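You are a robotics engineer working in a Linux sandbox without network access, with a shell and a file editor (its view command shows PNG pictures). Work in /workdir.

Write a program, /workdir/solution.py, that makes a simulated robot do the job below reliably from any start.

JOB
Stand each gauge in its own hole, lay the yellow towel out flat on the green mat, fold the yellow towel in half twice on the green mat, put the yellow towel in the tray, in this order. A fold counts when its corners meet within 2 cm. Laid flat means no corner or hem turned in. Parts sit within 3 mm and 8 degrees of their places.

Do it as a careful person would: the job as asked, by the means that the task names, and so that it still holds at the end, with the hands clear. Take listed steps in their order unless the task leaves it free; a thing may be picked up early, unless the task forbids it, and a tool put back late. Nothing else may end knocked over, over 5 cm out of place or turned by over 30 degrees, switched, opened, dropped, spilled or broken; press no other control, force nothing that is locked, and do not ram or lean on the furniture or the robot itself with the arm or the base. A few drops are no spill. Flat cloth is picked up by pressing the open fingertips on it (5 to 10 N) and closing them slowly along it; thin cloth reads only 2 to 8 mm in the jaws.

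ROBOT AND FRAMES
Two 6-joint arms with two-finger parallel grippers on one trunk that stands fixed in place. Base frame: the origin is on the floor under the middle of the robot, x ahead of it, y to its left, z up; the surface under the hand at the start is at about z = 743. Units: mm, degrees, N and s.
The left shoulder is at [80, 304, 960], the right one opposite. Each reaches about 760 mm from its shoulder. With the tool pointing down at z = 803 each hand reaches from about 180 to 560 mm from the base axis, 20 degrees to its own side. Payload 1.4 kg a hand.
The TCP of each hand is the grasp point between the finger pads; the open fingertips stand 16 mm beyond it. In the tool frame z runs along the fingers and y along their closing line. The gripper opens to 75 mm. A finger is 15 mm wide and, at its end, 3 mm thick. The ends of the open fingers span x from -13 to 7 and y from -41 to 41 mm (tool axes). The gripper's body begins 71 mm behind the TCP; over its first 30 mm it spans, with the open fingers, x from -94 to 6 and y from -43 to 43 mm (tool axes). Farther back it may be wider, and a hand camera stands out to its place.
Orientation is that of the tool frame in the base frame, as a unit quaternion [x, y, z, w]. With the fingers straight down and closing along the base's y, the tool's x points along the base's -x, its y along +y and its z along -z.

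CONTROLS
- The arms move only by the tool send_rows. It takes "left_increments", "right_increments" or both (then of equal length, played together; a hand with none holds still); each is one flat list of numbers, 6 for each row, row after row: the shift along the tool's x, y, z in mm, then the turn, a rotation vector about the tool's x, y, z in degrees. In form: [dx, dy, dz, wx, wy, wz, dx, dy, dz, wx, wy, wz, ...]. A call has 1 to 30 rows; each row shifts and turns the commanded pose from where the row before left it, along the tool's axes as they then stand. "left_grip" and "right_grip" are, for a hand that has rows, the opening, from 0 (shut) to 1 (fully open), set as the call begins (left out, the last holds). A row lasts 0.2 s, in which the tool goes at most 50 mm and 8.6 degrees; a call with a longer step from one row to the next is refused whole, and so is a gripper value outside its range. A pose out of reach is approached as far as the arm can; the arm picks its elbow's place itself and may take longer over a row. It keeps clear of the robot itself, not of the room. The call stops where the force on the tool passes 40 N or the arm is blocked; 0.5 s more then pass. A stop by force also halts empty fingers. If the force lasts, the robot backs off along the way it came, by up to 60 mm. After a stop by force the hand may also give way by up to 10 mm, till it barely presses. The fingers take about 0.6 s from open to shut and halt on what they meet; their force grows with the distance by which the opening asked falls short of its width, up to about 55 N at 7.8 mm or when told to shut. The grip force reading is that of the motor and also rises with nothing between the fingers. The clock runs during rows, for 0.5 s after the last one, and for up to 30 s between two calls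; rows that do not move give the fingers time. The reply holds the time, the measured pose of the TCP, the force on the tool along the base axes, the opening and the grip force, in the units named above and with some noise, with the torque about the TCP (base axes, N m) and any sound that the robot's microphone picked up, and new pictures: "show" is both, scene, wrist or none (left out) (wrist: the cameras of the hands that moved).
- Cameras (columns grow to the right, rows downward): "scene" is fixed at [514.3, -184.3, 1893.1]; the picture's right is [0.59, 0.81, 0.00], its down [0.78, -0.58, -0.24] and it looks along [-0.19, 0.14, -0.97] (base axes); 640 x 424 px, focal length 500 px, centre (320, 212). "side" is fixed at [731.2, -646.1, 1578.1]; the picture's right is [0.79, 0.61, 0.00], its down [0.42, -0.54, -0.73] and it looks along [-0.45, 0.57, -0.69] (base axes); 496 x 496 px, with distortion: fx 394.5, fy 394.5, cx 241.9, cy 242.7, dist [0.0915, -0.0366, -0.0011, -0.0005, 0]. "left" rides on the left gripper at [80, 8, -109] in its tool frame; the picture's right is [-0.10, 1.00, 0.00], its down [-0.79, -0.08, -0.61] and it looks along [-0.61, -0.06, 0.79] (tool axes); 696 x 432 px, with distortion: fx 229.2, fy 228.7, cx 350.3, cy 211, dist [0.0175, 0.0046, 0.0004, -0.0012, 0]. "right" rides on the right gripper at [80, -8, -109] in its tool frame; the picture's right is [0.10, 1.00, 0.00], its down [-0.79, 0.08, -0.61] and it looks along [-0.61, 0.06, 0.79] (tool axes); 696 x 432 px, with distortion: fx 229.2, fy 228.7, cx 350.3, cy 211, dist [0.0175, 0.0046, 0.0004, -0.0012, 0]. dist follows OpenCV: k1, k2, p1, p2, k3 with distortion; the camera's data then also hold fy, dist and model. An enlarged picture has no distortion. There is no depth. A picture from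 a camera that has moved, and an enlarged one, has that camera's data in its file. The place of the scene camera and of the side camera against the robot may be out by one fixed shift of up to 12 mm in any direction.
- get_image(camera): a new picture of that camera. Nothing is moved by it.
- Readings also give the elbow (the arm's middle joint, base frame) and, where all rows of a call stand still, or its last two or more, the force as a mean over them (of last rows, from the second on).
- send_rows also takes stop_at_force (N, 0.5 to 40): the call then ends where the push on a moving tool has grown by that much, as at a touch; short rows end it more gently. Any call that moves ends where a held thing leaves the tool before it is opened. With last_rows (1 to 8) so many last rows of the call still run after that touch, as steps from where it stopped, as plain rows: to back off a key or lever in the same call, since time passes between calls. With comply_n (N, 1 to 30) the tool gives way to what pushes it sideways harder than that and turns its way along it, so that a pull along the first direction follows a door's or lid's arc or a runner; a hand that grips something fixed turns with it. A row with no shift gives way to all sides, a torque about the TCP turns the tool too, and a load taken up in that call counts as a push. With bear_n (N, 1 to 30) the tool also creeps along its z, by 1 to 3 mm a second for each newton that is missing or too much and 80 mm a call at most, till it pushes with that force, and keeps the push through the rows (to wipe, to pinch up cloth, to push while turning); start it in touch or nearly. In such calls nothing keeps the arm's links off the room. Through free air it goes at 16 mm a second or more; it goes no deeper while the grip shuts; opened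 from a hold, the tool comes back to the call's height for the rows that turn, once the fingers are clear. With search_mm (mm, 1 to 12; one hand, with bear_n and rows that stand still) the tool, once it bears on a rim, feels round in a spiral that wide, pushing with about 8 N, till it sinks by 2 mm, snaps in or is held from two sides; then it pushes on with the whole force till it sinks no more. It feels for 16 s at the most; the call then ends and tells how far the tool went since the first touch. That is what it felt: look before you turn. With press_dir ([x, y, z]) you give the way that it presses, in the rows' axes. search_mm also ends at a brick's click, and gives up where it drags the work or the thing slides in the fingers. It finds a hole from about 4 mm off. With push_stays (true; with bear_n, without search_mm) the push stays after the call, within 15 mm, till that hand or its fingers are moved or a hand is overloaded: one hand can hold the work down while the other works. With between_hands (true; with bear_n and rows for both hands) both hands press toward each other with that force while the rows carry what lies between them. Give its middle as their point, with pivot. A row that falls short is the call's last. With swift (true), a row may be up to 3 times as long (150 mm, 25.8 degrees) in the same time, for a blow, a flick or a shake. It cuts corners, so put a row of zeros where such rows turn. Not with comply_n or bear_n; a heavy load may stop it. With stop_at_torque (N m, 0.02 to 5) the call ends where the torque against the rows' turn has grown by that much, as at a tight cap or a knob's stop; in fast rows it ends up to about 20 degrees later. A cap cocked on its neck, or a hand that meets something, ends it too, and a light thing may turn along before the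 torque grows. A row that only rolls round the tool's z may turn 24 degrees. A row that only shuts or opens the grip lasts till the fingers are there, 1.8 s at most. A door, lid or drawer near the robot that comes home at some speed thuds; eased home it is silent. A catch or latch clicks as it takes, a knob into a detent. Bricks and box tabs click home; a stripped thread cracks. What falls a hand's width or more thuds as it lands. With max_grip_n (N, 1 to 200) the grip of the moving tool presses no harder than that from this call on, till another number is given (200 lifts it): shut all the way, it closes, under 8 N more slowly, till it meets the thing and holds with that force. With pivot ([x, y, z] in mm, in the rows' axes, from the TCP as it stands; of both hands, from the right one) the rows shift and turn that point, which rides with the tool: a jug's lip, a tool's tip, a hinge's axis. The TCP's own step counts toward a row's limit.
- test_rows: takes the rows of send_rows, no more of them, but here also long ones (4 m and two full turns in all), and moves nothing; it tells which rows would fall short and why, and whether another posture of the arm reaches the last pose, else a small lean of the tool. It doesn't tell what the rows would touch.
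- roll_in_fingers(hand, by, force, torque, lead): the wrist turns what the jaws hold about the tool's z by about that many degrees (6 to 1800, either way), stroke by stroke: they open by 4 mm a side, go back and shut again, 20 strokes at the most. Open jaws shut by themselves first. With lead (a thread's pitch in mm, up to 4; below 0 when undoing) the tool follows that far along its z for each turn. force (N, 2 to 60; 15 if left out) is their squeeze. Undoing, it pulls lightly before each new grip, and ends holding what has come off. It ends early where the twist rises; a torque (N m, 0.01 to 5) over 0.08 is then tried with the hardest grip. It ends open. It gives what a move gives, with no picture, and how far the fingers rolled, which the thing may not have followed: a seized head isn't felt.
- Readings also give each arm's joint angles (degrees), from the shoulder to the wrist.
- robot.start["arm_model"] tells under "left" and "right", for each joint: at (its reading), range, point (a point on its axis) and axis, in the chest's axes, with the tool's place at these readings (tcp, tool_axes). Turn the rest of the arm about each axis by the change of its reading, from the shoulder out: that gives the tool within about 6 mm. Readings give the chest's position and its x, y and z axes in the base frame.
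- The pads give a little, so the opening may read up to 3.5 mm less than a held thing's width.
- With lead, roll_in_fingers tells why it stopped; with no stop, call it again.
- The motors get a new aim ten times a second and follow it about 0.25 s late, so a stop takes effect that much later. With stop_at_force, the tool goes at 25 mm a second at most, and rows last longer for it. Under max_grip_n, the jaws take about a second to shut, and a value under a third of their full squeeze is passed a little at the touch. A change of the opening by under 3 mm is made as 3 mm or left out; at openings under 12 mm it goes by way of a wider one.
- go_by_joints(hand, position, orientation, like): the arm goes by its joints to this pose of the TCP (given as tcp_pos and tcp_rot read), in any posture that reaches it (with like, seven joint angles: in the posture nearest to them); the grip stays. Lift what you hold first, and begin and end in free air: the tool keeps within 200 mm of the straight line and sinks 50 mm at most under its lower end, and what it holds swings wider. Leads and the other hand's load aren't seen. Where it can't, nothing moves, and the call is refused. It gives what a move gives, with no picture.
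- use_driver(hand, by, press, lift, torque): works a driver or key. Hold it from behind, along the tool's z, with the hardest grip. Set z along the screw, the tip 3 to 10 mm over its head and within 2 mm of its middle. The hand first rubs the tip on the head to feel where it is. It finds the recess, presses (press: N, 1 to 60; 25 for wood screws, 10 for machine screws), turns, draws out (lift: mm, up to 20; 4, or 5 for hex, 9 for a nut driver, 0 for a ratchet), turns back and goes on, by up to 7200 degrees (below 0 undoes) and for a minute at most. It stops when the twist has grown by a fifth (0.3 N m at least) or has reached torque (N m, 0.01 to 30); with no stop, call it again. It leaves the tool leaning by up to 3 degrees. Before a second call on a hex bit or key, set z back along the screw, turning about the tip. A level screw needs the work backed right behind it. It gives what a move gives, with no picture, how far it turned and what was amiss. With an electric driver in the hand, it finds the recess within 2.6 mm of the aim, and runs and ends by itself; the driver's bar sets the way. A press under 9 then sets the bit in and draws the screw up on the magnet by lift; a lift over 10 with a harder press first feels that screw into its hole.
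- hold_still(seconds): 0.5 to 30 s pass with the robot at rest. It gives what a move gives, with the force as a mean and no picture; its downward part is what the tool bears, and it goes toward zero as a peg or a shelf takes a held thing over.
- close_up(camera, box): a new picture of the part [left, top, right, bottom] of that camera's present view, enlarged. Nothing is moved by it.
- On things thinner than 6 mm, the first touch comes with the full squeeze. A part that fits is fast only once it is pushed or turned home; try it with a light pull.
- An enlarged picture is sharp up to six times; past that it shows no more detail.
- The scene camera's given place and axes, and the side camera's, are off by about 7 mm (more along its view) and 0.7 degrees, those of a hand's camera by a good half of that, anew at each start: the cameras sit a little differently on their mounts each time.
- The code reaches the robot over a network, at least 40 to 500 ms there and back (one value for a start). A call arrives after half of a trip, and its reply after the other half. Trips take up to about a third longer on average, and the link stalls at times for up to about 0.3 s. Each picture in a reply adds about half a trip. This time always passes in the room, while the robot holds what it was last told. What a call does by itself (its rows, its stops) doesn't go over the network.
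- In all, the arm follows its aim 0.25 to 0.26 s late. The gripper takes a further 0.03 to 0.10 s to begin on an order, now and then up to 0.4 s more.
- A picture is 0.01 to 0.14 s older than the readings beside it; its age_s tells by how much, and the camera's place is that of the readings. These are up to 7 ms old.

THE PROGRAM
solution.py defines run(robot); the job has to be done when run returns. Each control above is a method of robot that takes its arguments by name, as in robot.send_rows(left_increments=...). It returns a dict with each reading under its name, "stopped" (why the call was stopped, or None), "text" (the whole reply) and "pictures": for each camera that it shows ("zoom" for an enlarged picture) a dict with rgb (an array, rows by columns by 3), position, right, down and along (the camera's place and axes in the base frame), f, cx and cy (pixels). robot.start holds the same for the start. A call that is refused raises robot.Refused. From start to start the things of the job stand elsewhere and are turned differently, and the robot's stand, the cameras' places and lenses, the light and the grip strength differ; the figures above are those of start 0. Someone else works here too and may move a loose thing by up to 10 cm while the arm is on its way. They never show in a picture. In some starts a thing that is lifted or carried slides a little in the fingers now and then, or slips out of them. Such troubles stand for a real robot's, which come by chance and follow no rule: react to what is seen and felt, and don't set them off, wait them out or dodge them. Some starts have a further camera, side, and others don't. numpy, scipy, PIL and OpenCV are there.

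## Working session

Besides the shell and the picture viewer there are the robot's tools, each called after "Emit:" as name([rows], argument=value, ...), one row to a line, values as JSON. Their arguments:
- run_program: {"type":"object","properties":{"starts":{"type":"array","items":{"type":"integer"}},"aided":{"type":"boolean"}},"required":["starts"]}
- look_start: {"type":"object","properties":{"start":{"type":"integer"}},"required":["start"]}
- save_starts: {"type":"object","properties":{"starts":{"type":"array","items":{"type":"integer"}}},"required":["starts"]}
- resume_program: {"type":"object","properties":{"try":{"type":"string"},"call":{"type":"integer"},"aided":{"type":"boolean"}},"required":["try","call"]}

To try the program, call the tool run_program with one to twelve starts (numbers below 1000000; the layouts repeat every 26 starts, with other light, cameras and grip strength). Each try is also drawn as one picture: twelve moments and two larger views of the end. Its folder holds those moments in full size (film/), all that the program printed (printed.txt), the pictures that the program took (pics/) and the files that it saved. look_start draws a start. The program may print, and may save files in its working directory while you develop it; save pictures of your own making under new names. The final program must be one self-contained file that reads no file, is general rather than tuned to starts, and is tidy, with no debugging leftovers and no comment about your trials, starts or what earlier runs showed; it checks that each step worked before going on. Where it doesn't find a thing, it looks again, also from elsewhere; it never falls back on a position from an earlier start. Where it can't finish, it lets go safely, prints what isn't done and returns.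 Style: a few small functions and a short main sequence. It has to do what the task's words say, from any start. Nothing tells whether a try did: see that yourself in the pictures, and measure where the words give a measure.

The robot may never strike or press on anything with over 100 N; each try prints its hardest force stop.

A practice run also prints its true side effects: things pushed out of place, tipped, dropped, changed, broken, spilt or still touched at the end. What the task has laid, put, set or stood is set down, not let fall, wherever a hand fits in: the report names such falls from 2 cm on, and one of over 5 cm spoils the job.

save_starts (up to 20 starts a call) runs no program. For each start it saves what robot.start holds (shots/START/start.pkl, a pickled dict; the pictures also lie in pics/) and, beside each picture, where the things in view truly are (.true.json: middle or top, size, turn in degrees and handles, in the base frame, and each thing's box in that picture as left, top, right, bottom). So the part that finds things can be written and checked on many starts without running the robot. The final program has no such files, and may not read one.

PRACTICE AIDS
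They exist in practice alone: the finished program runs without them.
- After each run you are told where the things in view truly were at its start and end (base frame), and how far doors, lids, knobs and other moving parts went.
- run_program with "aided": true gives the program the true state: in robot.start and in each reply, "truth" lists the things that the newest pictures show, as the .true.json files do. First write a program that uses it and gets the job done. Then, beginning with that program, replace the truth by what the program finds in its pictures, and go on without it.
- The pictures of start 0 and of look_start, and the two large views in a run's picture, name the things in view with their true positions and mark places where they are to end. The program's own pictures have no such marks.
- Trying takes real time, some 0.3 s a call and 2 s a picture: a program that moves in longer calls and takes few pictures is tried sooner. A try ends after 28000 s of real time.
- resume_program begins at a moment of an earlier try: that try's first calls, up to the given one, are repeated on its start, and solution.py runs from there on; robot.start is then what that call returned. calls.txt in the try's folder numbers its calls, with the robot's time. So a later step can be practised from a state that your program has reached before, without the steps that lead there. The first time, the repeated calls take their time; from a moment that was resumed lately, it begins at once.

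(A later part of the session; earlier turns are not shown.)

```bash
cd /workdir && ls && wc -l src/* && cat bt.sh build.sh && cat src/y0.py src/y4.py src/z8.py src/dev.py
```

```text
__pycache__
around.pkl
bl.pkl
bt.sh
build.sh
cal.pkl
cam.py
f2.py
kin.py
last.py
lays.py
lib.py
mont.py
mv.py
mv2.py
off.py
pics
poses.pkl
queue.txt
res.sh
runs
s2.py
shots
show.py
show2.py
solution.py
src
src_ctx3
start0
state
t1.py
t10.py
t11.py
t12.py
t13.py
t14.py
t15.py
t16.py
t17.py
t18.py
t19.py
t2.py
t20.py
t21.py
t22.py
t23.py
t24.py
t25.py
t26.py
t27.py
t28.py
t29.py
t3.py
t30.py
t31.py
t32.py
t33.py
t34.py
t35.py
t36.py
t4.py
t40.py
t41.py
t42.py
t43.py
t44.py
t5.py
t50.py
t51.py
t52.py
t53.py
t6.py
t60.py
t61.py
t62.py
t63.py
t7.py
t70.py
t71.py
t8.py
t9.py
tab.py
v
vs.py
   448 src/a_core.py
   132 src/b_calib.py
     7 src/c_plan.py
   173 src/d_see.py
    73 src/dev.py
   452 src/e_gauges.py
   288 src/f_towel.py
   176 src/g_see.py
   501 src/h_hold.py
   454 src/h_hold_ctx10.txt
   432 src/h_hold_ctx8.txt
    87 src/w0.py
    16 src/w1.py
    29 src/w2.py
    80 src/w3.py
    72 src/w4.py
    40 src/w5.py
    25 src/x1.py
    56 src/x2.py
    18 src/x3.py
    55 src/x4.py
    31 src/x5.py
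     7 src/x6.py
    25 src/y0.py
    59 src/y1.py
   104 src/y2.py
    21 src/y3.py
    31 src/y4.py
    32 src/z1.py
    37 src/z10.py
    36 src/z11.py
    52 src/z12.py
    24 src/z13.py
    46 src/z14.py
    58 src/z15.py
    33 src/z16.py
     8 src/z17.py
    20 src/z18.py
    39 src/z19.py
    14 src/z2.py
     6 src/z3.py
    15 src/z4.py
     8 src/z5.py
    11 src/z6.py
     8 src/z7.py
     6 src/z8.py
    44 src/z9.py
  4389 total
#!/bin/bash
./build.sh a_core.py b_calib.py c_plan.py d_see.py e_gauges.py g_see.py h_hold.py dev.py y0.py y4.py $1
#!/bin/bash
cd /workdir/src; cat "$@" > ../solution.py; python3 -m py_compile ../solution.py


NAMES = dict(zip('sixteen twenty twenty-four twenty-eight thirty-two thirty-six forty'.split(), range(16, 41, 4)))
def tg(size): return ([t for n, t in NOW['truth'].items() if 'gauge' in n and NAMES[n.split()[0]] == size] + [None])[0]
def truth_block():
    b = NOW['truth']['oak block']
    return flat(*b['centre'][:2], b['yaw'], 770)
def OUT(*a):
    print('[%s]' % NOW.get('t'), *[round(float(x), 2) if isinstance(x, (float, np.floating)) else x for x in a], file=open('out.txt', 'a'))
def tfoot(s):
    t = tg(s); return np.r_[t['centre'][:2], t['centre'][2] - 31]
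def TRUE_BLOCK(B):
    if 'oak block' not in NOW['truth']: return ''
    T = truth_block(); return 'err %s %.1f' % (B[:3, 3] - T[:3, 3], wrap(heading(B[:, 0]) - heading(T[:, 0])))
def TRUE_GAUGE(size, G):
    if not tg(size): return ''
    return 'err %s tilt %s' % (apply(G, 31 * UP) - tg(size)['centre'], tg(size)['tilt'])
def TRUE_BOTH(size, B, G, arm):
    ax = rot(z=90 - heading(arm.pose[:, 1])); s = 'foot %s lean %s' % (ax @ (G[:3, 3] - apply(B, np.r_[HOLES[size], 0])), np.degrees(ax @ G[:3, 2])[:2])
    if not tg(size): return s
    tr = np.array(tg(size)['centre']) - apply(truth_block(), np.r_[HOLES[size], 0]) - G[:3, 2] * 31
    return s + ' true %s tilt %s' % (ax @ tr, tg(size)['tilt'])
def TRUE_DEPTH(size):
    return 801 - tg(size)['centre'][2] if tg(size) else ''
BACK = 3; ROUNDS = 7


def TC():
    t = NOW['truth'].get('yellow towel'); return None if t is None else np.array(t['own_corners'])
def TRUE_TOWEL(towel):
    C = TC()
    if C is None: return OUT('TOWEL', towel.open)
    OUT('TOWEL', towel.open, NOW['truth']['yellow towel']['lies_open'], C.astype(int).tolist(), [int(dist(C[i], C[(i + 1) % 4])) for i in range(4)])
def TRUE_CORNER(T):
    C = TC()
    if C is None: return ''
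    d = dist(C[:, :2], apply(T, TIP)[:2]); return 'c%d:%.0f' % (d.argmin(), d.min())
def TRUTH(rig, tag):
    if TC() is not None: rig.look('scene'); OUT(' ' + tag, TC().astype(int).tolist())
def SHEET(sheet):
    C = TC(); more = ''
    if C is not None:
        near = [C[dist(C[:, :2], c).argmin()] for c in sheet.corners]
        more = 'true in %s z %s' % (np.array([int((c - n[:2]) @ o) for c, n, o in zip(sheet.corners, near, sheet.outward)]), np.array([int(n[2] - 744) for n in near]))
    OUT(' sheet', sheet.middle.astype(int), int(sheet.yaw), 'short', sheet.short.astype(int), 'blunt', sheet.blunt.astype(int), 'off', int(sheet.off.min()), int(sheet.off.max()), more)
def MEET():
    C = TC()
    if C is None: return ''
    return {'%d%d' % (i, j): (int(dist(C[i], C[j])), (C[i] - C[j]).astype(int).tolist()) for i in range(4) for j in range(i) if dist(C[i], C[j]) < 100}
def tipview(rig, arm, tag='tip', r=45):
    KEEP(tag, '%.1f' % arm.width, rig.look(arm.name, apply(arm.pose, np.array([[0, -r, 16], [0, r, 16], [0, 0, -25]]))))
def side_look(rig, p, hang, r=150):
    KEEP('hang', rig.look('side' if 'side' in rig.fixed else 'scene', np.array([np.r_[p + d, z] for d in ((-r, -r), (r, r), (r, -r), (-r, r)) for z in (743, 743 + hang)])))
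def TRUE_TRAY(T):
    t = NOW['truth'].get('tray')
    return '' if t is None else 'err %s' % (T[:2, 3] - np.array(t.get('top', t.get('centre')))[:2])

TOWEL_ROUNDS = 14
def main(robot):
    rig = RIG(robot); rig.block = truth_block(); rig.tray = None
    see_tray(rig)
    lay_fold_and_stow(rig, ['gauges'])


import pickle, time
np.set_printoptions(precision=1, suppress=True, linewidth=200)
LOG = []
NOW = {}
def DEBUG(*a):
    print('[%s]' % NOW.get('t'), *[round(float(x), 2) if isinstance(x, (float, np.floating)) else x for x in a], flush=True)
class Spy:
    def __init__(s, robot):
        s.r = robot; s.start = robot.start; s.Refused = robot.Refused; s.n = 0; s.t0 = time.time()
        NOW['truth'] = {t['name']: t for t in robot.start.get('truth') or []}
    def __getattr__(s, name):
        def f(**k):
            r = getattr(s.r, name)(**k); s.n += 1
            if 'time' in r: NOW['reply'] = r
            NOW['t'] = '%d %.0fs' % (s.n, NOW.get('reply', {}).get('time', 0))
            NOW['truth'].update({t['name']: t for t in r.get('truth') or []})
            if r.get('stopped'): DEBUG('STOPPED', r['stopped'])
            for key in r:
                if 'sound' in key or 'heard' in key: DEBUG('NOTE', key, r[key])
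            return r
        return f
def KEEP(tag, *things):
    LOG.append((tag, NOW.get('t'), things, dict(NOW.get('truth', {}))))
def DUMP():
    def plain(o):
        if isinstance(o, View):
            d = dict(o.__dict__); d['rgb'] = cv2.imencode('.jpg', o.rgb, [cv2.IMWRITE_JPEG_QUALITY, 97, cv2.IMWRITE_JPEG_SAMPLING_FACTOR, cv2.IMWRITE_JPEG_SAMPLING_FACTOR_444])[1]; d['_view'] = 1; return d
        if isinstance(o, (tuple, list)): return [plain(x) for x in o]
        return o
    pickle.dump(plain(LOG), open('log.pkl', 'wb')); pickle.dump(MOVES, open('moves.pkl', 'wb'))
def LOAD(run):
    def back(o):
        if isinstance(o, dict) and '_view' in o:
            v = View.__new__(View); v.__dict__.update(o); v.rgb = cv2.imdecode(o['rgb'], 1); return v
        if isinstance(o, list): return [back(x) for x in o]
        return o
    return back(pickle.load(open(run + '/log.pkl', 'rb')))
def run(robot):
    spy = Spy(robot)
    try: main(spy)
    except Exception as e:
        import traceback; print('CRASH', repr(e)[:150], [(f.name, f.lineno) for f in traceback.extract_tb(e.__traceback__)][-3:])
    finally:
        DUMP(); print('real', round(time.time() - spy.t0), 'cpu', round(time.process_time()))
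def START():
    import os, re
    return int(re.search(r'start(\d+)', os.getcwd()).group(1))
def RIG(robot):
    """a calibrated rig, from the saved state when resuming"""
    import os
    f = '/workdir/state/%d.pkl' % START()
    if robot.start['time'] > 0.5 and os.path.exists(f):
        rig = pickle.load(open(f, 'rb'))
        R = Rig.__new__(Rig); R.robot = robot
        def view(d): v = View.__new__(View); v.__dict__.update(d); return v
        def arm(d): a = Arm.__new__(Arm); a.__dict__.update(d); a.read(robot.start); a.command = None; a.load = 0.0; a.sag = a.sag * 0; return a
        R.__dict__.update(rig['rest']); R.plain = {k: view(d) for k, d in rig['plain'].items()}
        R.left, R.right = R.arms = [arm(d) for d in rig['arms']]
        return R
    if robot.start['time'] > 0.5:
        now = robot.start; robot.start = pickle.load(open('/workdir/shots/%d/start.pkl' % START(), 'rb'))
        R = Rig(robot); [a.read(now) for a in R.arms]
    else: R = Rig(robot)
    calibrate(R); SAVE(R)
    return R
def SAVE(R):
    rest = {k: v for k, v in R.__dict__.items() if k not in ('robot', 'left', 'right', 'arms', 'plain')}
    pickle.dump(dict(rest=rest, plain={k: v.__dict__ for k, v in R.plain.items()}, arms=[a.__dict__ for a in R.arms]), open('/workdir/state/%d.pkl' % START(), 'wb'))
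MOVES = []
def DEBUG_MOVE(arm, path, rest, pressing):
    if rest and not pressing: MOVES.append((arm.name, np.array(path), arm.q, arm.usual.copy(), (arm.forward(arm.q) - arm.forward(path[-1]))[:3, 3], arm.command, arm.run.copy()))
```

```bash
cd /workdir && cat src/h_hold.py
```

```text
# ---------------------------------------------------------------- handling cloth

TIP = np.array([3.0, 0.0, 16.0])
OPENING, BEYOND_HEM, SQUEEZE = 44.0, 6.0, 20.0  # of a pinch: the jaws' opening, the outer finger's place, the force


def tip(arm):
    return apply(arm.pose, TIP)


def tip_pose(p, yaw, tilt, roll=0.0):
    return tool(p, yaw, tilt) @ frame(R=rot(x=roll)) @ frame(-TIP)


def holding(arm, p, yaw, least=0):
    """The pose with the fingertips at p and the least tilt that the arm takes with ease."""
    return max((tip_pose(p, yaw, tilt) for tilt in range(least, 95, 5)), key=lambda T: min(arm.margin(T), 7))


def limbs(arm, T):
    """Balls that cover the hand and the forearm at this pose."""
    q, wrist = arm.joints(T), apply(T, WRIST_IN_TOOL)
    elbow = arm.base + np.r_[(SHOULDER_OUT + UPPER_ARM * toward(q[1])[1]) * toward(q[0]), UPPER_ARM * toward(q[1])[0]]
    joint = apply(frame(wrist, rot(z=q[0]) @ rot(y=q[1] + q[2] + q[3] - 180)), WRIST_DROP * UP)
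    forearm = [np.r_[joint + t * (elbow - joint), 78] for t in np.linspace(0, 1, 6)]
    return np.vstack([np.c_[apply(T, HAND[:, :3]), HAND[:, 3]], forearm])


def apart(poses):
    """The least gap between the two arms."""
    a, b = [limbs(arm, T) for arm, T in poses.items()]
    return (dist(a[:, None, :3], b[:, :3]) - a[:, None, 3] - b[:, 3]).min()


def obstacles(rig):
    """The robot's beam, the block with its gauges, and the tray's walls."""
    walls = [(rig.tray @ flat(*(side * axis * TRAY_HALF), 0), (1 - axis) * TRAY_HALF, 4, TRAY_RIM)
             for axis in np.eye(2) for side in (1, -1)]
    return walls + [BEAM[:2] + (12, 892), (rig.block, BLOCK_HALF, 0, BLOCK_TOP + GAUGE_HEIGHT - HOLE_DEPTH)]


def carried(T, way, ahead, up, lean=0.0):
    """The pose with the fingertips moved on that way and up, and the hand leaning ahead of them."""
    p = apply(T, TIP)
    return frame(p + level(ahead * way, up), rot(*level(lean * normal(way), 0))) @ frame(-p) @ T


def reach_pose(rig, arm, p, yaw, roll=0.0, then=(), least=0):
    """The pose, with its worth, in which the fingertips best get to p on the mat and are then carried on."""
    def option(tilt):
        T = tip_pose(level(p, MAT_Z), yaw, tilt, roll)
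        poses = [T, shifted(T, 40 * UP)] + [carried(T, *step) for step in then]
        worth = min(arm.margin(*poses) - 2, 6)
        return (worth if worth < -6 else min(worth, *(3 * clearance(U, things) - 18 for U in poses))) - tilt / 10, T

    things = obstacles(rig)
    return max(map(option, range(least, 60, 5)), key=first)


def hover(rig, towel, poses, opening):
    """Brings the open fingertips close over the cloth, and makes sure that it is still there."""
    rig.swing({arm: above(arm, T, T[2, 3] + 85) for arm, T in poses.items()}, rest=1,
              grips=dict.fromkeys(poses, opening))
    rig.move({arm: [shifted(T, 20 * UP)] for arm, T in poses.items()}, 100, rest=1)
    if towel is not None and towel.has_moved(rig):
        raise Failed("the towel is no longer where it was seen")


def press(rig, poses, force):
    """Sets the fingertips on the mat, or on the cloth that lies there."""
    rig.move({arm: [shifted(T, 8 * UP)] for arm, T in poses.items()}, 40, rest=1)
    for load, depth in ((0.5, 0), (force / 2, 1), (force, 2)):
        for arm in poses:
            arm.load = -load
        rig.move({arm: [shifted(T, -depth * UP)] for arm, T in poses.items()}, 15, pressing=True, rest=0)


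def has_cloth(arm):
    return 0.5 < arm.width < 30


def pinch(rig, towel, poses, opening=OPENING):
    """Presses the open fingertips on the cloth and gathers it into the jaws."""
    hover(rig, towel, poses, opening)
    press(rig, poses, 7.0)
    touched = {arm: tip(arm)[:2] for arm in poses}  #D
    rig.grip(dict.fromkeys(poses, 0), 8, max_grip_n=SQUEEZE)
    for arm in poses:
        arm.load = 0.0
        OUT(' pinch', arm.name, arm.width, touched[arm] - apply(poses[arm], TIP)[:2], tip(arm) - apply(poses[arm], TIP), 'tilt', int(np.degrees(np.arccos(-poses[arm][2, 2]))))  #D
    if not all(map(has_cloth, poses)):
        raise Failed("the fingers missed the towel")


def lift(rig, arms, by, speed=120):
    for arm in arms:
        arm.load = 0.0
    rig.move({arm: [above(arm, arm.pose, arm.at[2] + by)] for arm in arms}, speed, rest=0)


def release(rig, arms):
    rig.grip(dict.fromkeys(arms, 40), 2)
    lift(rig, arms, 70)


def put_down(rig):
    """After any trouble: lowers onto the mat whatever cloth is still held, and takes the hands off it."""
    for arm in rig.arms:
        arm.load = 0.0
    holders = [arm for arm in rig.arms if has_cloth(arm) and tip(arm)[2] > MAT_Z + 50]
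    low = [arm for arm in rig.arms if arm not in holders and tip(arm)[2] < MAT_Z + 70]
    if low:
        release(rig, low)
    if len(holders) == 1:
        rig.swing({arm: parked(arm) for arm in rig.arms if arm not in holders})
        trail_by_one(rig, holders[0])
    elif holders:
        lay_by_two(rig, 1)


def slide(rig, towel, a, b):
    """Presses a fingertip on the cloth at a and slides it to b."""
    options = [(worth - dist(a, arm.base[:2]) / 50, arm, T) for arm in rig.arms for turn in (0, 45, -45, 90, -90)
               for worth, T in [reach_pose(rig, arm, a, arm.bearing(a) + turn, then=[(b - a, 1, 0)])]]
    _, arm, T = max(options, key=first)
    rig.swing({other: parked(other) for other in rig.arms if other is not arm}, rest=0)
    hover(rig, towel, {arm: T}, 0)
    press(rig, {arm: T}, 4.0)
    goal, lag = shifted(T, level(tip(arm)[:2] + b - 2 * a, -2)), level(min(dist(a, b), 12) * unit(b - a), 0)
    for _ in range(3):
        rig.move({arm: [shifted(goal, lag)]}, 60, pressing=True)
        left = (apply(goal, TIP) - tip(arm))[:2]
        if left @ unit(b - a) < 3:
            break
        lag = lag + level(left, 0)
    OUT(' slide', arm.name, b - a, left)  #D
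    lift(rig, [arm], 50)


# ---------------------------------------------------------------- laying the towel out

def room_across(rig, half, gap=25):
    """The y nearest to the robot's middle at which cloth of this half width lies on the mat, clear of the block."""
    left = min(rig.mat[1] + MAT_HALF, apply(rig.block, rectangle(BLOCK_HALF, 0))[:, 1].min())
    least = rig.mat[1] - MAT_HALF + half
    return max(min(max(0, least + 22), left - half - gap), least)


def pinch_poses(rig, arm, hem, inward):
    """Poses for a pinch at the hem, the outer finger a little lower and beyond it; each with its worth."""
    p, options = hem + (OPENING / 2 - BEYOND_HEM) * inward, []
    for way, turn, least in product((1, -1), (0, 15, -15, 30, -30), (0, 30)):
        worth, T = reach_pose(rig, arm, p, heading(inward) + 90 * way + turn, 3.0 * way, least=least)
        options.append((worth - abs(turn) / 12, T, way))
    return [option for option in options if option[0] > -6]


def pair_worth(towel, a, b):
    """How well the towel is likely to hang open from two corners: best from the ends of a long hem that lie clean."""
    def near(length, to):
        return np.exp(-((length - to) / 40) ** 2)

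    span, (length, bend) = dist(a.at, b.at), min(towel.edge(a, b), towel.edge(b, a))
    plain, clean, spread = np.clip((45 - bend) / 20, 0, 1), np.clip([a.worth, b.worth], -3, 2), towel.open > 0.92
    long = max(0.75 * near(span, LONG - 20), plain * near(length, LONG - 15)) * (7.5 if spread or clean.min() > -1 else 5.5)
    short = plain * near(length, SHORT - 10) * (-3 if spread else 6.5)
    return clean.sum() + long + short + span / 300 - 5 * (span > LONG + 25)


def both_at(rig, x, y, z, span, turn):
    least = 25 * (turn > 0 and span < 290)
    return {arm: holding(arm, (x, y + arm.side * span / 2, z), -turn * arm.side, least) for arm in rig.arms}


def both_along(rig, points):
    poses = [both_at(rig, *point) for point in points]
    return {arm: [pose[arm] for pose in poses] for arm in rig.arms}


def lifted(rig, span, way):
    """Where the hands hold the towel up for stretching: x, y, z, their distance, and how far they are turned in."""
    return 400, room_across(rig, LONG / 2) / 2, 1000, max(span - 10, 200), 40 if way > 0 else 10


def passes(start, end):
    """Whether the arms keep clear of each other when they swing from these poses to those."""
    joints = {arm: (arm.joints(start[arm]), arm.joints(end[arm])) for arm in start}
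    return all(apart({arm: arm.true_pose(a + t * (b - a), arm.errors) for arm, (a, b) in joints.items()}) > 20
               for t in np.linspace(0, 1, 8))


def plan_pair(rig, towel, corners, poses):
    """The best two corners to take: the hands' poses, and the way to trail the towel (1 is away from the robot)."""
    options = []
    for a, b in permutations(corners, 2):
        worth, way = pair_worth(towel, a, b), -1 if cross(b.at - a.at, towel.middle - a.at) > 0 else 1
        up = both_at(rig, *lifted(rig, dist(a.at, b.at) - 50, way))
        for (ease, A, left_way), (also, B, right_way) in product(poses[rig.left, a], poses[rig.right, b]):
            ease, also = ease - 2 * (left_way < 0), also - 2 * (right_way > 0)
            options.append((worth + min(ease, also) / 4 + (ease + also) / 16, {rig.left: A, rig.right: B}, way, up))
    for worth, both, way, up in sorted(options, key=first, reverse=True)[:1500]:
        if worth > -2 and apart(both) > 20 and passes(both, up):
            OUT('PAIR', worth, [TRUE_CORNER(T) for T in both.values()], way, 'corners', [(TRUE_CORNER(frame(level(c.at, 0))), round(float(c.worth), 1)) for c in corners])  #D
            return both, way
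    return None, 1


def stretch(rig, way):
    """Lifts the towel and draws the hands apart till it holds them back. Gives their distance then."""
    x, y, z, span, turn = lifted(rig, dist(tip(rig.left), tip(rig.right)), way)
    rig.swing(both_at(rig, x, y, z, span, turn), degrees=6, pressing=True)
    for span in np.arange(min(span + 20, 460), 480, 25):
        rig.move(both_along(rig, [(x, y, z, span, turn)]), 80, pressing=True, rest=1)
        reached = dist(tip(rig.left), tip(rig.right))
        if span - reached > 14:
            break
    return max(reached - 4, 195)


def lay_points(rig, span, way):
    """The course of two hands that lay the hanging towel down, trailing it over the mat."""
    hang = np.interp(span, (230, 310, 370, 410), (LONG, SHORT, SHORT, 230)) - 27
    near = max(rig.mat[0] - MAT_HALF + 15, 285) if hang < 300 else max(rig.mat[0] - MAT_HALF - 10, 255)
    start, end = (near - 25, near + hang) if way > 0 else (near + hang + 55, near + 27)
    y = room_across(rig, span / 2 + 25, 25 if hang < 300 else 95)
    OUT(' LAY', span, hang, way, y)  #D
    return [(start, y, MAT_Z + hang + 35, span, 45 * (way > 0))] + [
        (start + t * (end - start), y, MAT_Z + max((1 - 1.08 * t) * hang + 15, 14), span, 45 * way * max(way, t))
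        for t in np.linspace(0.1, 1, 10)]


def lay_by_two(rig, way):
    """Stretches the towel between the hands and lays it down."""
    points = lay_points(rig, stretch(rig, way), way)
    rig.swing(both_at(rig, *points[0]), degrees=6, pressing=True)
    rig.move(both_along(rig, points[1:]), 130, pressing=True)
    OUT(' laid', [tip(a) for a in rig.arms], [a.width for a in rig.arms])  #D
    release(rig, rig.arms)


def trail_by_one(rig, arm):
    """Lets the towel hang from one hand and lays it down across the mat."""
    x, y = max(rig.mat[0] - MAT_HALF + 130, 380), room_across(rig, 215)
    route = [(x, y - arm.side * (170 - 370 * t), 1180 - min(t * 450, 420)) for t in np.linspace(0, 1, 10)]
    route = [holding(arm, p, arm.bearing(p)) for p in route]
    rig.swing({arm: route[0]}, degrees=6)
    rig.move({arm: route[1:]}, 150)
    release(rig, [arm])


def plan_one(rig, towel, poses):
    """The best pose for one hand to take a corner, or else any part of the outline."""
    options = [(min(corner.worth, 2) + ease / 4, arm, T) for (arm, corner), some in poses.items() for ease, T, _ in some]
    options = options or [(ease, arm, T) for arm in rig.arms for p in towel.rim[::100]
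                          for ease, T, _ in pinch_poses(rig, arm, p, unit(towel.middle - p))]
    if not options:
        raise Failed("the towel is out of reach")
    OUT('ONE', [TRUE_CORNER(max(options, key=first)[2])])  #D
    return dict([max(options, key=first)[1:]])


class Spreader:
    """Works the towel toward lying flat, and keeps from making the same try over and over."""

    def __init__(self, folded=False):
        self.folded, self.lays, self.smoothed, self.doubted, self.chance = folded, 0, 0, [], np.random.default_rng()

    def is_flat(self, rig, towel):
        sheet, slack = Sheet(towel, (SHORT, LONG)), 6 * (self.smoothed > 0) + self.lays / 4
        return towel.open > 0.96 and in_place(rig, sheet) and max(sheet.short.max(), 2 - sheet.off.min()) < 10 + slack

    def work(self, rig, towel):
        sheet = Sheet(towel, (SHORT, LONG))
        if towel.open > 0.92 and in_place(rig, sheet) and -25 < sheet.off.min() and sheet.blunt.max() < 32 and self.smoothed < 2:
            self.smoothed += 1
            smooth(rig, towel)
        else:
            self.lays, self.smoothed = self.lays + 1, 0
            self.lay_anew(rig, towel)

    def lay_anew(self, rig, towel):
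        """Lays the towel down anew: by two corners if such show, else by one."""
        for corner in towel.corners:
            corner.worth = min(corner.worth, 2.5) - sum(doubt for doubt, p in self.doubted if dist(corner.at, p) < 40)
            corner.worth += self.chance.normal(0, np.clip((self.lays - 4) / 4, 0, 1.5))
        corners = sorted(towel.corners, key=lambda corner: -corner.worth)[:7]
        poses = {(arm, corner): pinch_poses(rig, arm, corner.at, corner.inward) for arm in rig.arms for corner in corners}
        both, way = (None, 1) if self.folded else plan_pair(rig, towel, corners, poses)
        both = both or plan_one(rig, towel, poses)
        self.doubted += [(1.5, apply(T, TIP)[:2]) for T in both.values()]
        pinch(rig, towel, both)
        lift(rig, both, 45, 80)
        self.folded, self.doubted = False, []
        if len(both) == 1:
            return trail_by_one(rig, *both)
        lay_by_two(rig, way)
        self.doubted = [(1.0, tip(arm)[:2]) for arm in rig.arms]


def on_mat(rig, points):
    return np.abs(apply(inv(flat(*rig.mat)), level(points, 0))[:, :2]).max() < MAT_HALF + 3


def in_place(rig, sheet):
    """Whether the towel lies on the mat with its long hems across, within reach for folding."""
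    return on_mat(rig, sheet.corners) and abs(sheet.yaw) < 20 and 370 < sheet.middle[0] < 510


def smooth(rig, towel):
    """Unrolls the corners that are tucked under, and draws out those that fall short."""
    sheet = Sheet(towel, (SHORT, LONG))
    for k in np.flatnonzero(sheet.blunt > 9):
        start = sheet.tips[k] - 45 * sheet.outward[k]
        slide(rig, towel, start, start - (15 + 2 * sheet.blunt[k]) * sheet.outward[k])
        towel = None
    if towel is None:
        towel = see_towel(rig)
        sheet = Sheet(towel, (SHORT, LONG))
        SHEET(sheet)  #D
    for k in np.flatnonzero((sheet.short > 9) & (sheet.short < 90)):
        slide(rig, towel, sheet.tips[k] - 22 * sheet.outward[k], sheet.corners[k] - 20 * sheet.outward[k])
        towel = None


# ---------------------------------------------------------------- folding, and the tray

LEAN = 25.0  # degrees by which a hand that trails cloth leans ahead of its fingertips
TAKEN, FROM_HEMS = 40.0, 62.0  # how much of an end goes into the jaws, and how far from the long hems


def drape(hang, end, drag):
    """The course of the fingertips, as (ahead, up, lean), that lowers hanging cloth and trails it flat behind them."""
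    start = end - hang - drag
    course = (start, hang + 50), (start, hang + 25), (start + 18, hang - 3), (start + drag + 18, hang - 20), (end, 11)
    return [(ahead, up, LEAN) for ahead, up in course]


def stroke_off(rig, arms, way, by):
    """Opens the jaws and strokes the edge that they held down."""
    rig.grip(dict.fromkeys(arms, 24), 2)
    rig.move({arm: [carried(arm.pose, way, by, 0, -LEAN / 2), carried(arm.pose, way, by + 5, 60, -LEAN / 2)]
              for arm in arms}, 60, rest=0)


def fold(rig, towel, spots, way, opening, end):
    """Lifts the towel by its centre line, so that the halves hang together, and lays them down with the fold ahead."""
    half = max(towel.width(p, way) for p in spots.values()) / 2
    course = [(0, 15, 0), (0, half + 10, LEAN)] + drape(half - opening / 2, end, 45)
    poses = {}
    for arm, p in spots.items():
        worth, poses[arm] = max((reach_pose(rig, arm, p, heading(way) + turn, then=[(way, *step) for step in course[1:]])
                                 for turn in (90, -90)), key=first)
        OUT('FOLD', arm.name, worth, heading(-poses[arm][:, 0]))  #D
    pinch(rig, towel, poses, opening)
    TRUTH(rig, 'pinched'); OUT(' tips', [tip(a) for a in poses]); KEEP('mid', rig.look('scene', level(towel.rim, CLOTH_Z), 10))  #D
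    for a in poses: KEEP('mid', rig.look(a.name))  #D
    taut = {arm: 2 * unit(level(p - towel.middle, 0)) * (len(spots) > 1) for arm, p in spots.items()}
    routes = {arm: [carried(shifted(T, taut[arm]), way, *step) for step in course] for arm, T in poses.items()}
    rig.move({arm: route[:3] for arm, route in routes.items()}, 80, rest=4)
    TRUTH(rig, 'hanging'); OUT(' tips', [tip(a) for a in poses], [a.width for a in poses])  #D
    rig.move({arm: route[3:] for arm, route in routes.items()}, 70)
    TRUTH(rig, 'laid')  #D
    stroke_off(rig, poses, way, opening / 2 + 20)


def fold_first(rig, towel):
    """Folds long hem on long hem, with a hand at each short one."""
    sheet = Sheet(towel, (SHORT, LONG))
    ends = {arm: arm.side * sheet.axes[1] for arm in rig.arms}
    spots = {arm: sheet.middle + (towel.reach(sheet.middle, out) - 18) * out for arm, out in ends.items()}
    fold(rig, towel, spots, -sheet.axes[0], OPENING, sheet.middle[0] - 345)


def pinch_end(rig, towel, arm, p, way):
    """Pins the layers at p with one finger, and sweeps their end up against it with the other."""
    T = tip_pose(level(p, MAT_Z), heading(way) - 90, 0, -3.0)
    start = carried(T, way, -(TAKEN + 10) / 2, 0)
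    OUT(' end', arm.margin(start), clearance(start, obstacles(rig)))  #D
    hover(rig, towel, {arm: start}, TAKEN + 10)
    press(rig, {arm: start}, 7.0)
    rig.move({arm: [carried(T, way, 6, -2)]}, 40, pressing=True, grips={arm: 0}, max_grip_n=SQUEEZE, rest=5)
    OUT(' swept', arm.width)  #D
    if arm.width > 7:
        rig.grip({arm: 0}, max_grip_n=200)
        OUT(' hard', arm.width)  #D
    arm.load = 0.0
    if not has_cloth(arm):
        raise Failed("the fingers missed the towel")
    return shifted(T, 12 * UP)


def see_corner(rig, arm, guess):
    """The pose of the strip's far corner on its open side, as the hand's camera sees it near the guess."""
    view = rig.look(arm.name, apply(guess, rectangle((70, 100), CLOTH_Z) - (0, 30, 0)))
    mask = towel_mask(view.rgb)
    KEEP('corner', view)  #D
    towel = None if mask is None else Towel(arm.name, view, mask)
    for corner in sorted(towel.corners, key=lambda corner: dist(corner.at, guess[:2, 3])) if towel else ():
        along = fit_line(np.roll(towel.rim, -corner.index, axis=0)[-90:-20])[1]
        at = corner.at + (view.eye[:2] - corner.at) * 6 / (view.eye[2] - CLOTH_Z)
        OUT(' corner', at - guess[:2, 3], heading(along) - 90, at)  #D
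        if dist(at, guess[:2, 3]) < 70 and along @ guess[:2, 1] > 0.94:
            return flat(*at, heading(along) - 90)
    return guess


def flap_route(arm, corner):
    """The poses that carry the strip's end over to that corner. The hand leans ahead as far as it can reach,
    so that the cloth gathered in the jaws falls open forward."""
    def route(lean, roll):
        back, up = 15 * toward(lean)
        course = ((-300, 150, 0), (-208, 143, 0.2), (-173, 118, 0.45), (-100, 45, 0.75), (-70, 25, 1), (4 - TAKEN, 12, 1),
                  (4 - TAKEN - back, 12 + up, 1), (-12, 12 + up, 1), (14, 35, 0.7), (20, 90, 0.2))
        return [corner @ frame((-FROM_HEMS, ahead, MAT_Z + height), rot(y=-share * roll) @ rot(x=-share * lean))
                @ tip_pose((0, 0, 0), 0, 0) for ahead, height, share in course]

    leans = sorted(product(range(10, 60, 5), (0, 15, 30)), key=lambda angles: angles[1] / 3 - angles[0])
    OUT(' lean', max(leans, key=lambda angles: min(arm.margin(*route(*angles)[3:]), 1)))  #D
    return max((route(*angles) for angles in leans), key=lambda poses: min(arm.margin(*poses[3:]), 1))


def fold_second(rig, towel):
    """Draws the strip toward the tray by its end, and carries that end over onto the other."""
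    arm, sheet = rig.right, Sheet(towel, (SHORT / 2, LONG))
    out, way = sheet.axes
    p = sheet.middle - (LONG / 2 - 25) * way
    p = p + (towel.reach(p, out) - FROM_HEMS) * out
    p = p - (towel.reach(p, -way) - TAKEN) * way
    corner = flat(*(p + FROM_HEMS * out + (rig.mat[1] - 40 - p[1]) / way[1] * way), sheet.yaw)
    raised = pinch_end(rig, towel, arm, p, way)
    rig.move({arm: [raised] + flap_route(arm, corner)[:2]}, 100)
    route = flap_route(arm, see_corner(rig, arm, corner))
    rig.move({arm: route[2:6]}, 70)
    TRUTH(rig, 'laid'); OUT('   w', arm.width, tip(arm)); side_look(rig, tip(arm)[:2], 20, 80)  #D
    rig.move({arm: route[6:7]}, 60, grips={arm: 30}, rest=3)
    rig.move({arm: route[7:]}, 60, rest=0)


def is_folded(towel, size):
    """Whether the outline is that of the folded towel, with no layer standing out farther than its corners may."""
    sheet, half = Sheet(towel, size), np.divide(size, 2)
    over = [[towel.width(sheet.middle + side * (half[1 - k] - 22) * sheet.axes[1 - k], sheet.axes[k]) - size[k]
             for side in (-1, 1)] for k in (0, 1)]
    SHEET(sheet); OUT('FOLDED', size, np.array(over).ravel(), MEET())  #D
    return np.abs(over).max() < 30


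def put_in_tray(rig, towel):
    """Takes the folded towel by its last fold, and draws it over the rim and across the tray."""
    def over(tray, short, up, lean):
        T = tip_pose(level(tray[:2, 3], TRAY_FLOOR), heading(tray[:, 0]), 0)
        return carried(T, -tray[:2, 1], TRAY_HALF[1] - short, up, lean)

    arm, sheet = rig.right, Sheet(towel, (SHORT / 2, LONG / 2))
    way = sheet.axes[1]
    raised = pinch_end(rig, towel, arm, sheet.middle - (towel.reach(sheet.middle, -way) - TAKEN + 2) * way, way)
    tray = see_tray(rig)
    rig.move({arm: [raised, carried(raised, -way, 10, 35, 10), over(tray, 235, 55, 20), over(tray, 100, 50, 20)]}, 80)
    TRUTH(rig, 'half'); OUT('   w', arm.width)  #D
    rig.move({arm: [over(tray, 45, 35, 0), over(tray, 14, 12, -20)]}, 60)
    TRUTH(rig, 'in'); OUT('   w', arm.width); side_look(rig, tray[:2, 3], 20, 110)  #D
    rig.move({arm: [over(tray, 24, 16, -20)]}, 60, grips={arm: 22}, rest=3)
    rig.move({arm: [over(tray, 30, 90, 0)]}, 60, rest=0)


def is_in_tray(rig, towel):
    inside = apply(inv(see_tray(rig)), level(towel.rim, 0))[:, :2]
    OUT('END', inside.min(0), inside.max(0))  #D
    return (np.abs(inside) < TRAY_HALF + 5).all() and is_folded(towel, (LONG / 2, SHORT / 2))


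def lay_fold_and_stow(rig, done):
    """Does the towel's steps in their order, and goes back to laying it flat when one of them has not held."""
    spreader, steps = Spreader(), (fold_first, fold_second, put_in_tray)
    checks = (lambda towel: spreader.is_flat(rig, towel), lambda towel: is_folded(towel, (SHORT / 2, LONG)),
              lambda towel: is_folded(towel, (SHORT / 2, LONG / 2)), lambda towel: is_in_tray(rig, towel))
    stage = 0
    for _ in range(TOWEL_ROUNDS):
        try:
            towel = see_towel(rig)
            if towel.open > 0.9: SHEET(Sheet(towel, (SHORT, LONG)))  #D
            if not checks[stage](towel):
                stage, spreader = 0, Spreader(folded=True) if stage else spreader
                done[1:] = []
                spreader.work(rig, towel)
                continue
            done[1 + stage:] = [JOB[1 + stage]]
            OUT('DONE', done[-1])  #D
            if stage == len(steps):
                return
            steps[stage](rig, towel)
            stage += 1
        except Failed as trouble:
            OUT('TROUBLE', str(trouble)[:80])  #D
            put_down(rig)
    raise Failed("the towel would not take its shape")


JOB = ("stand the gauges", "FLAT", "fold 1", "fold 2", "tray")
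```

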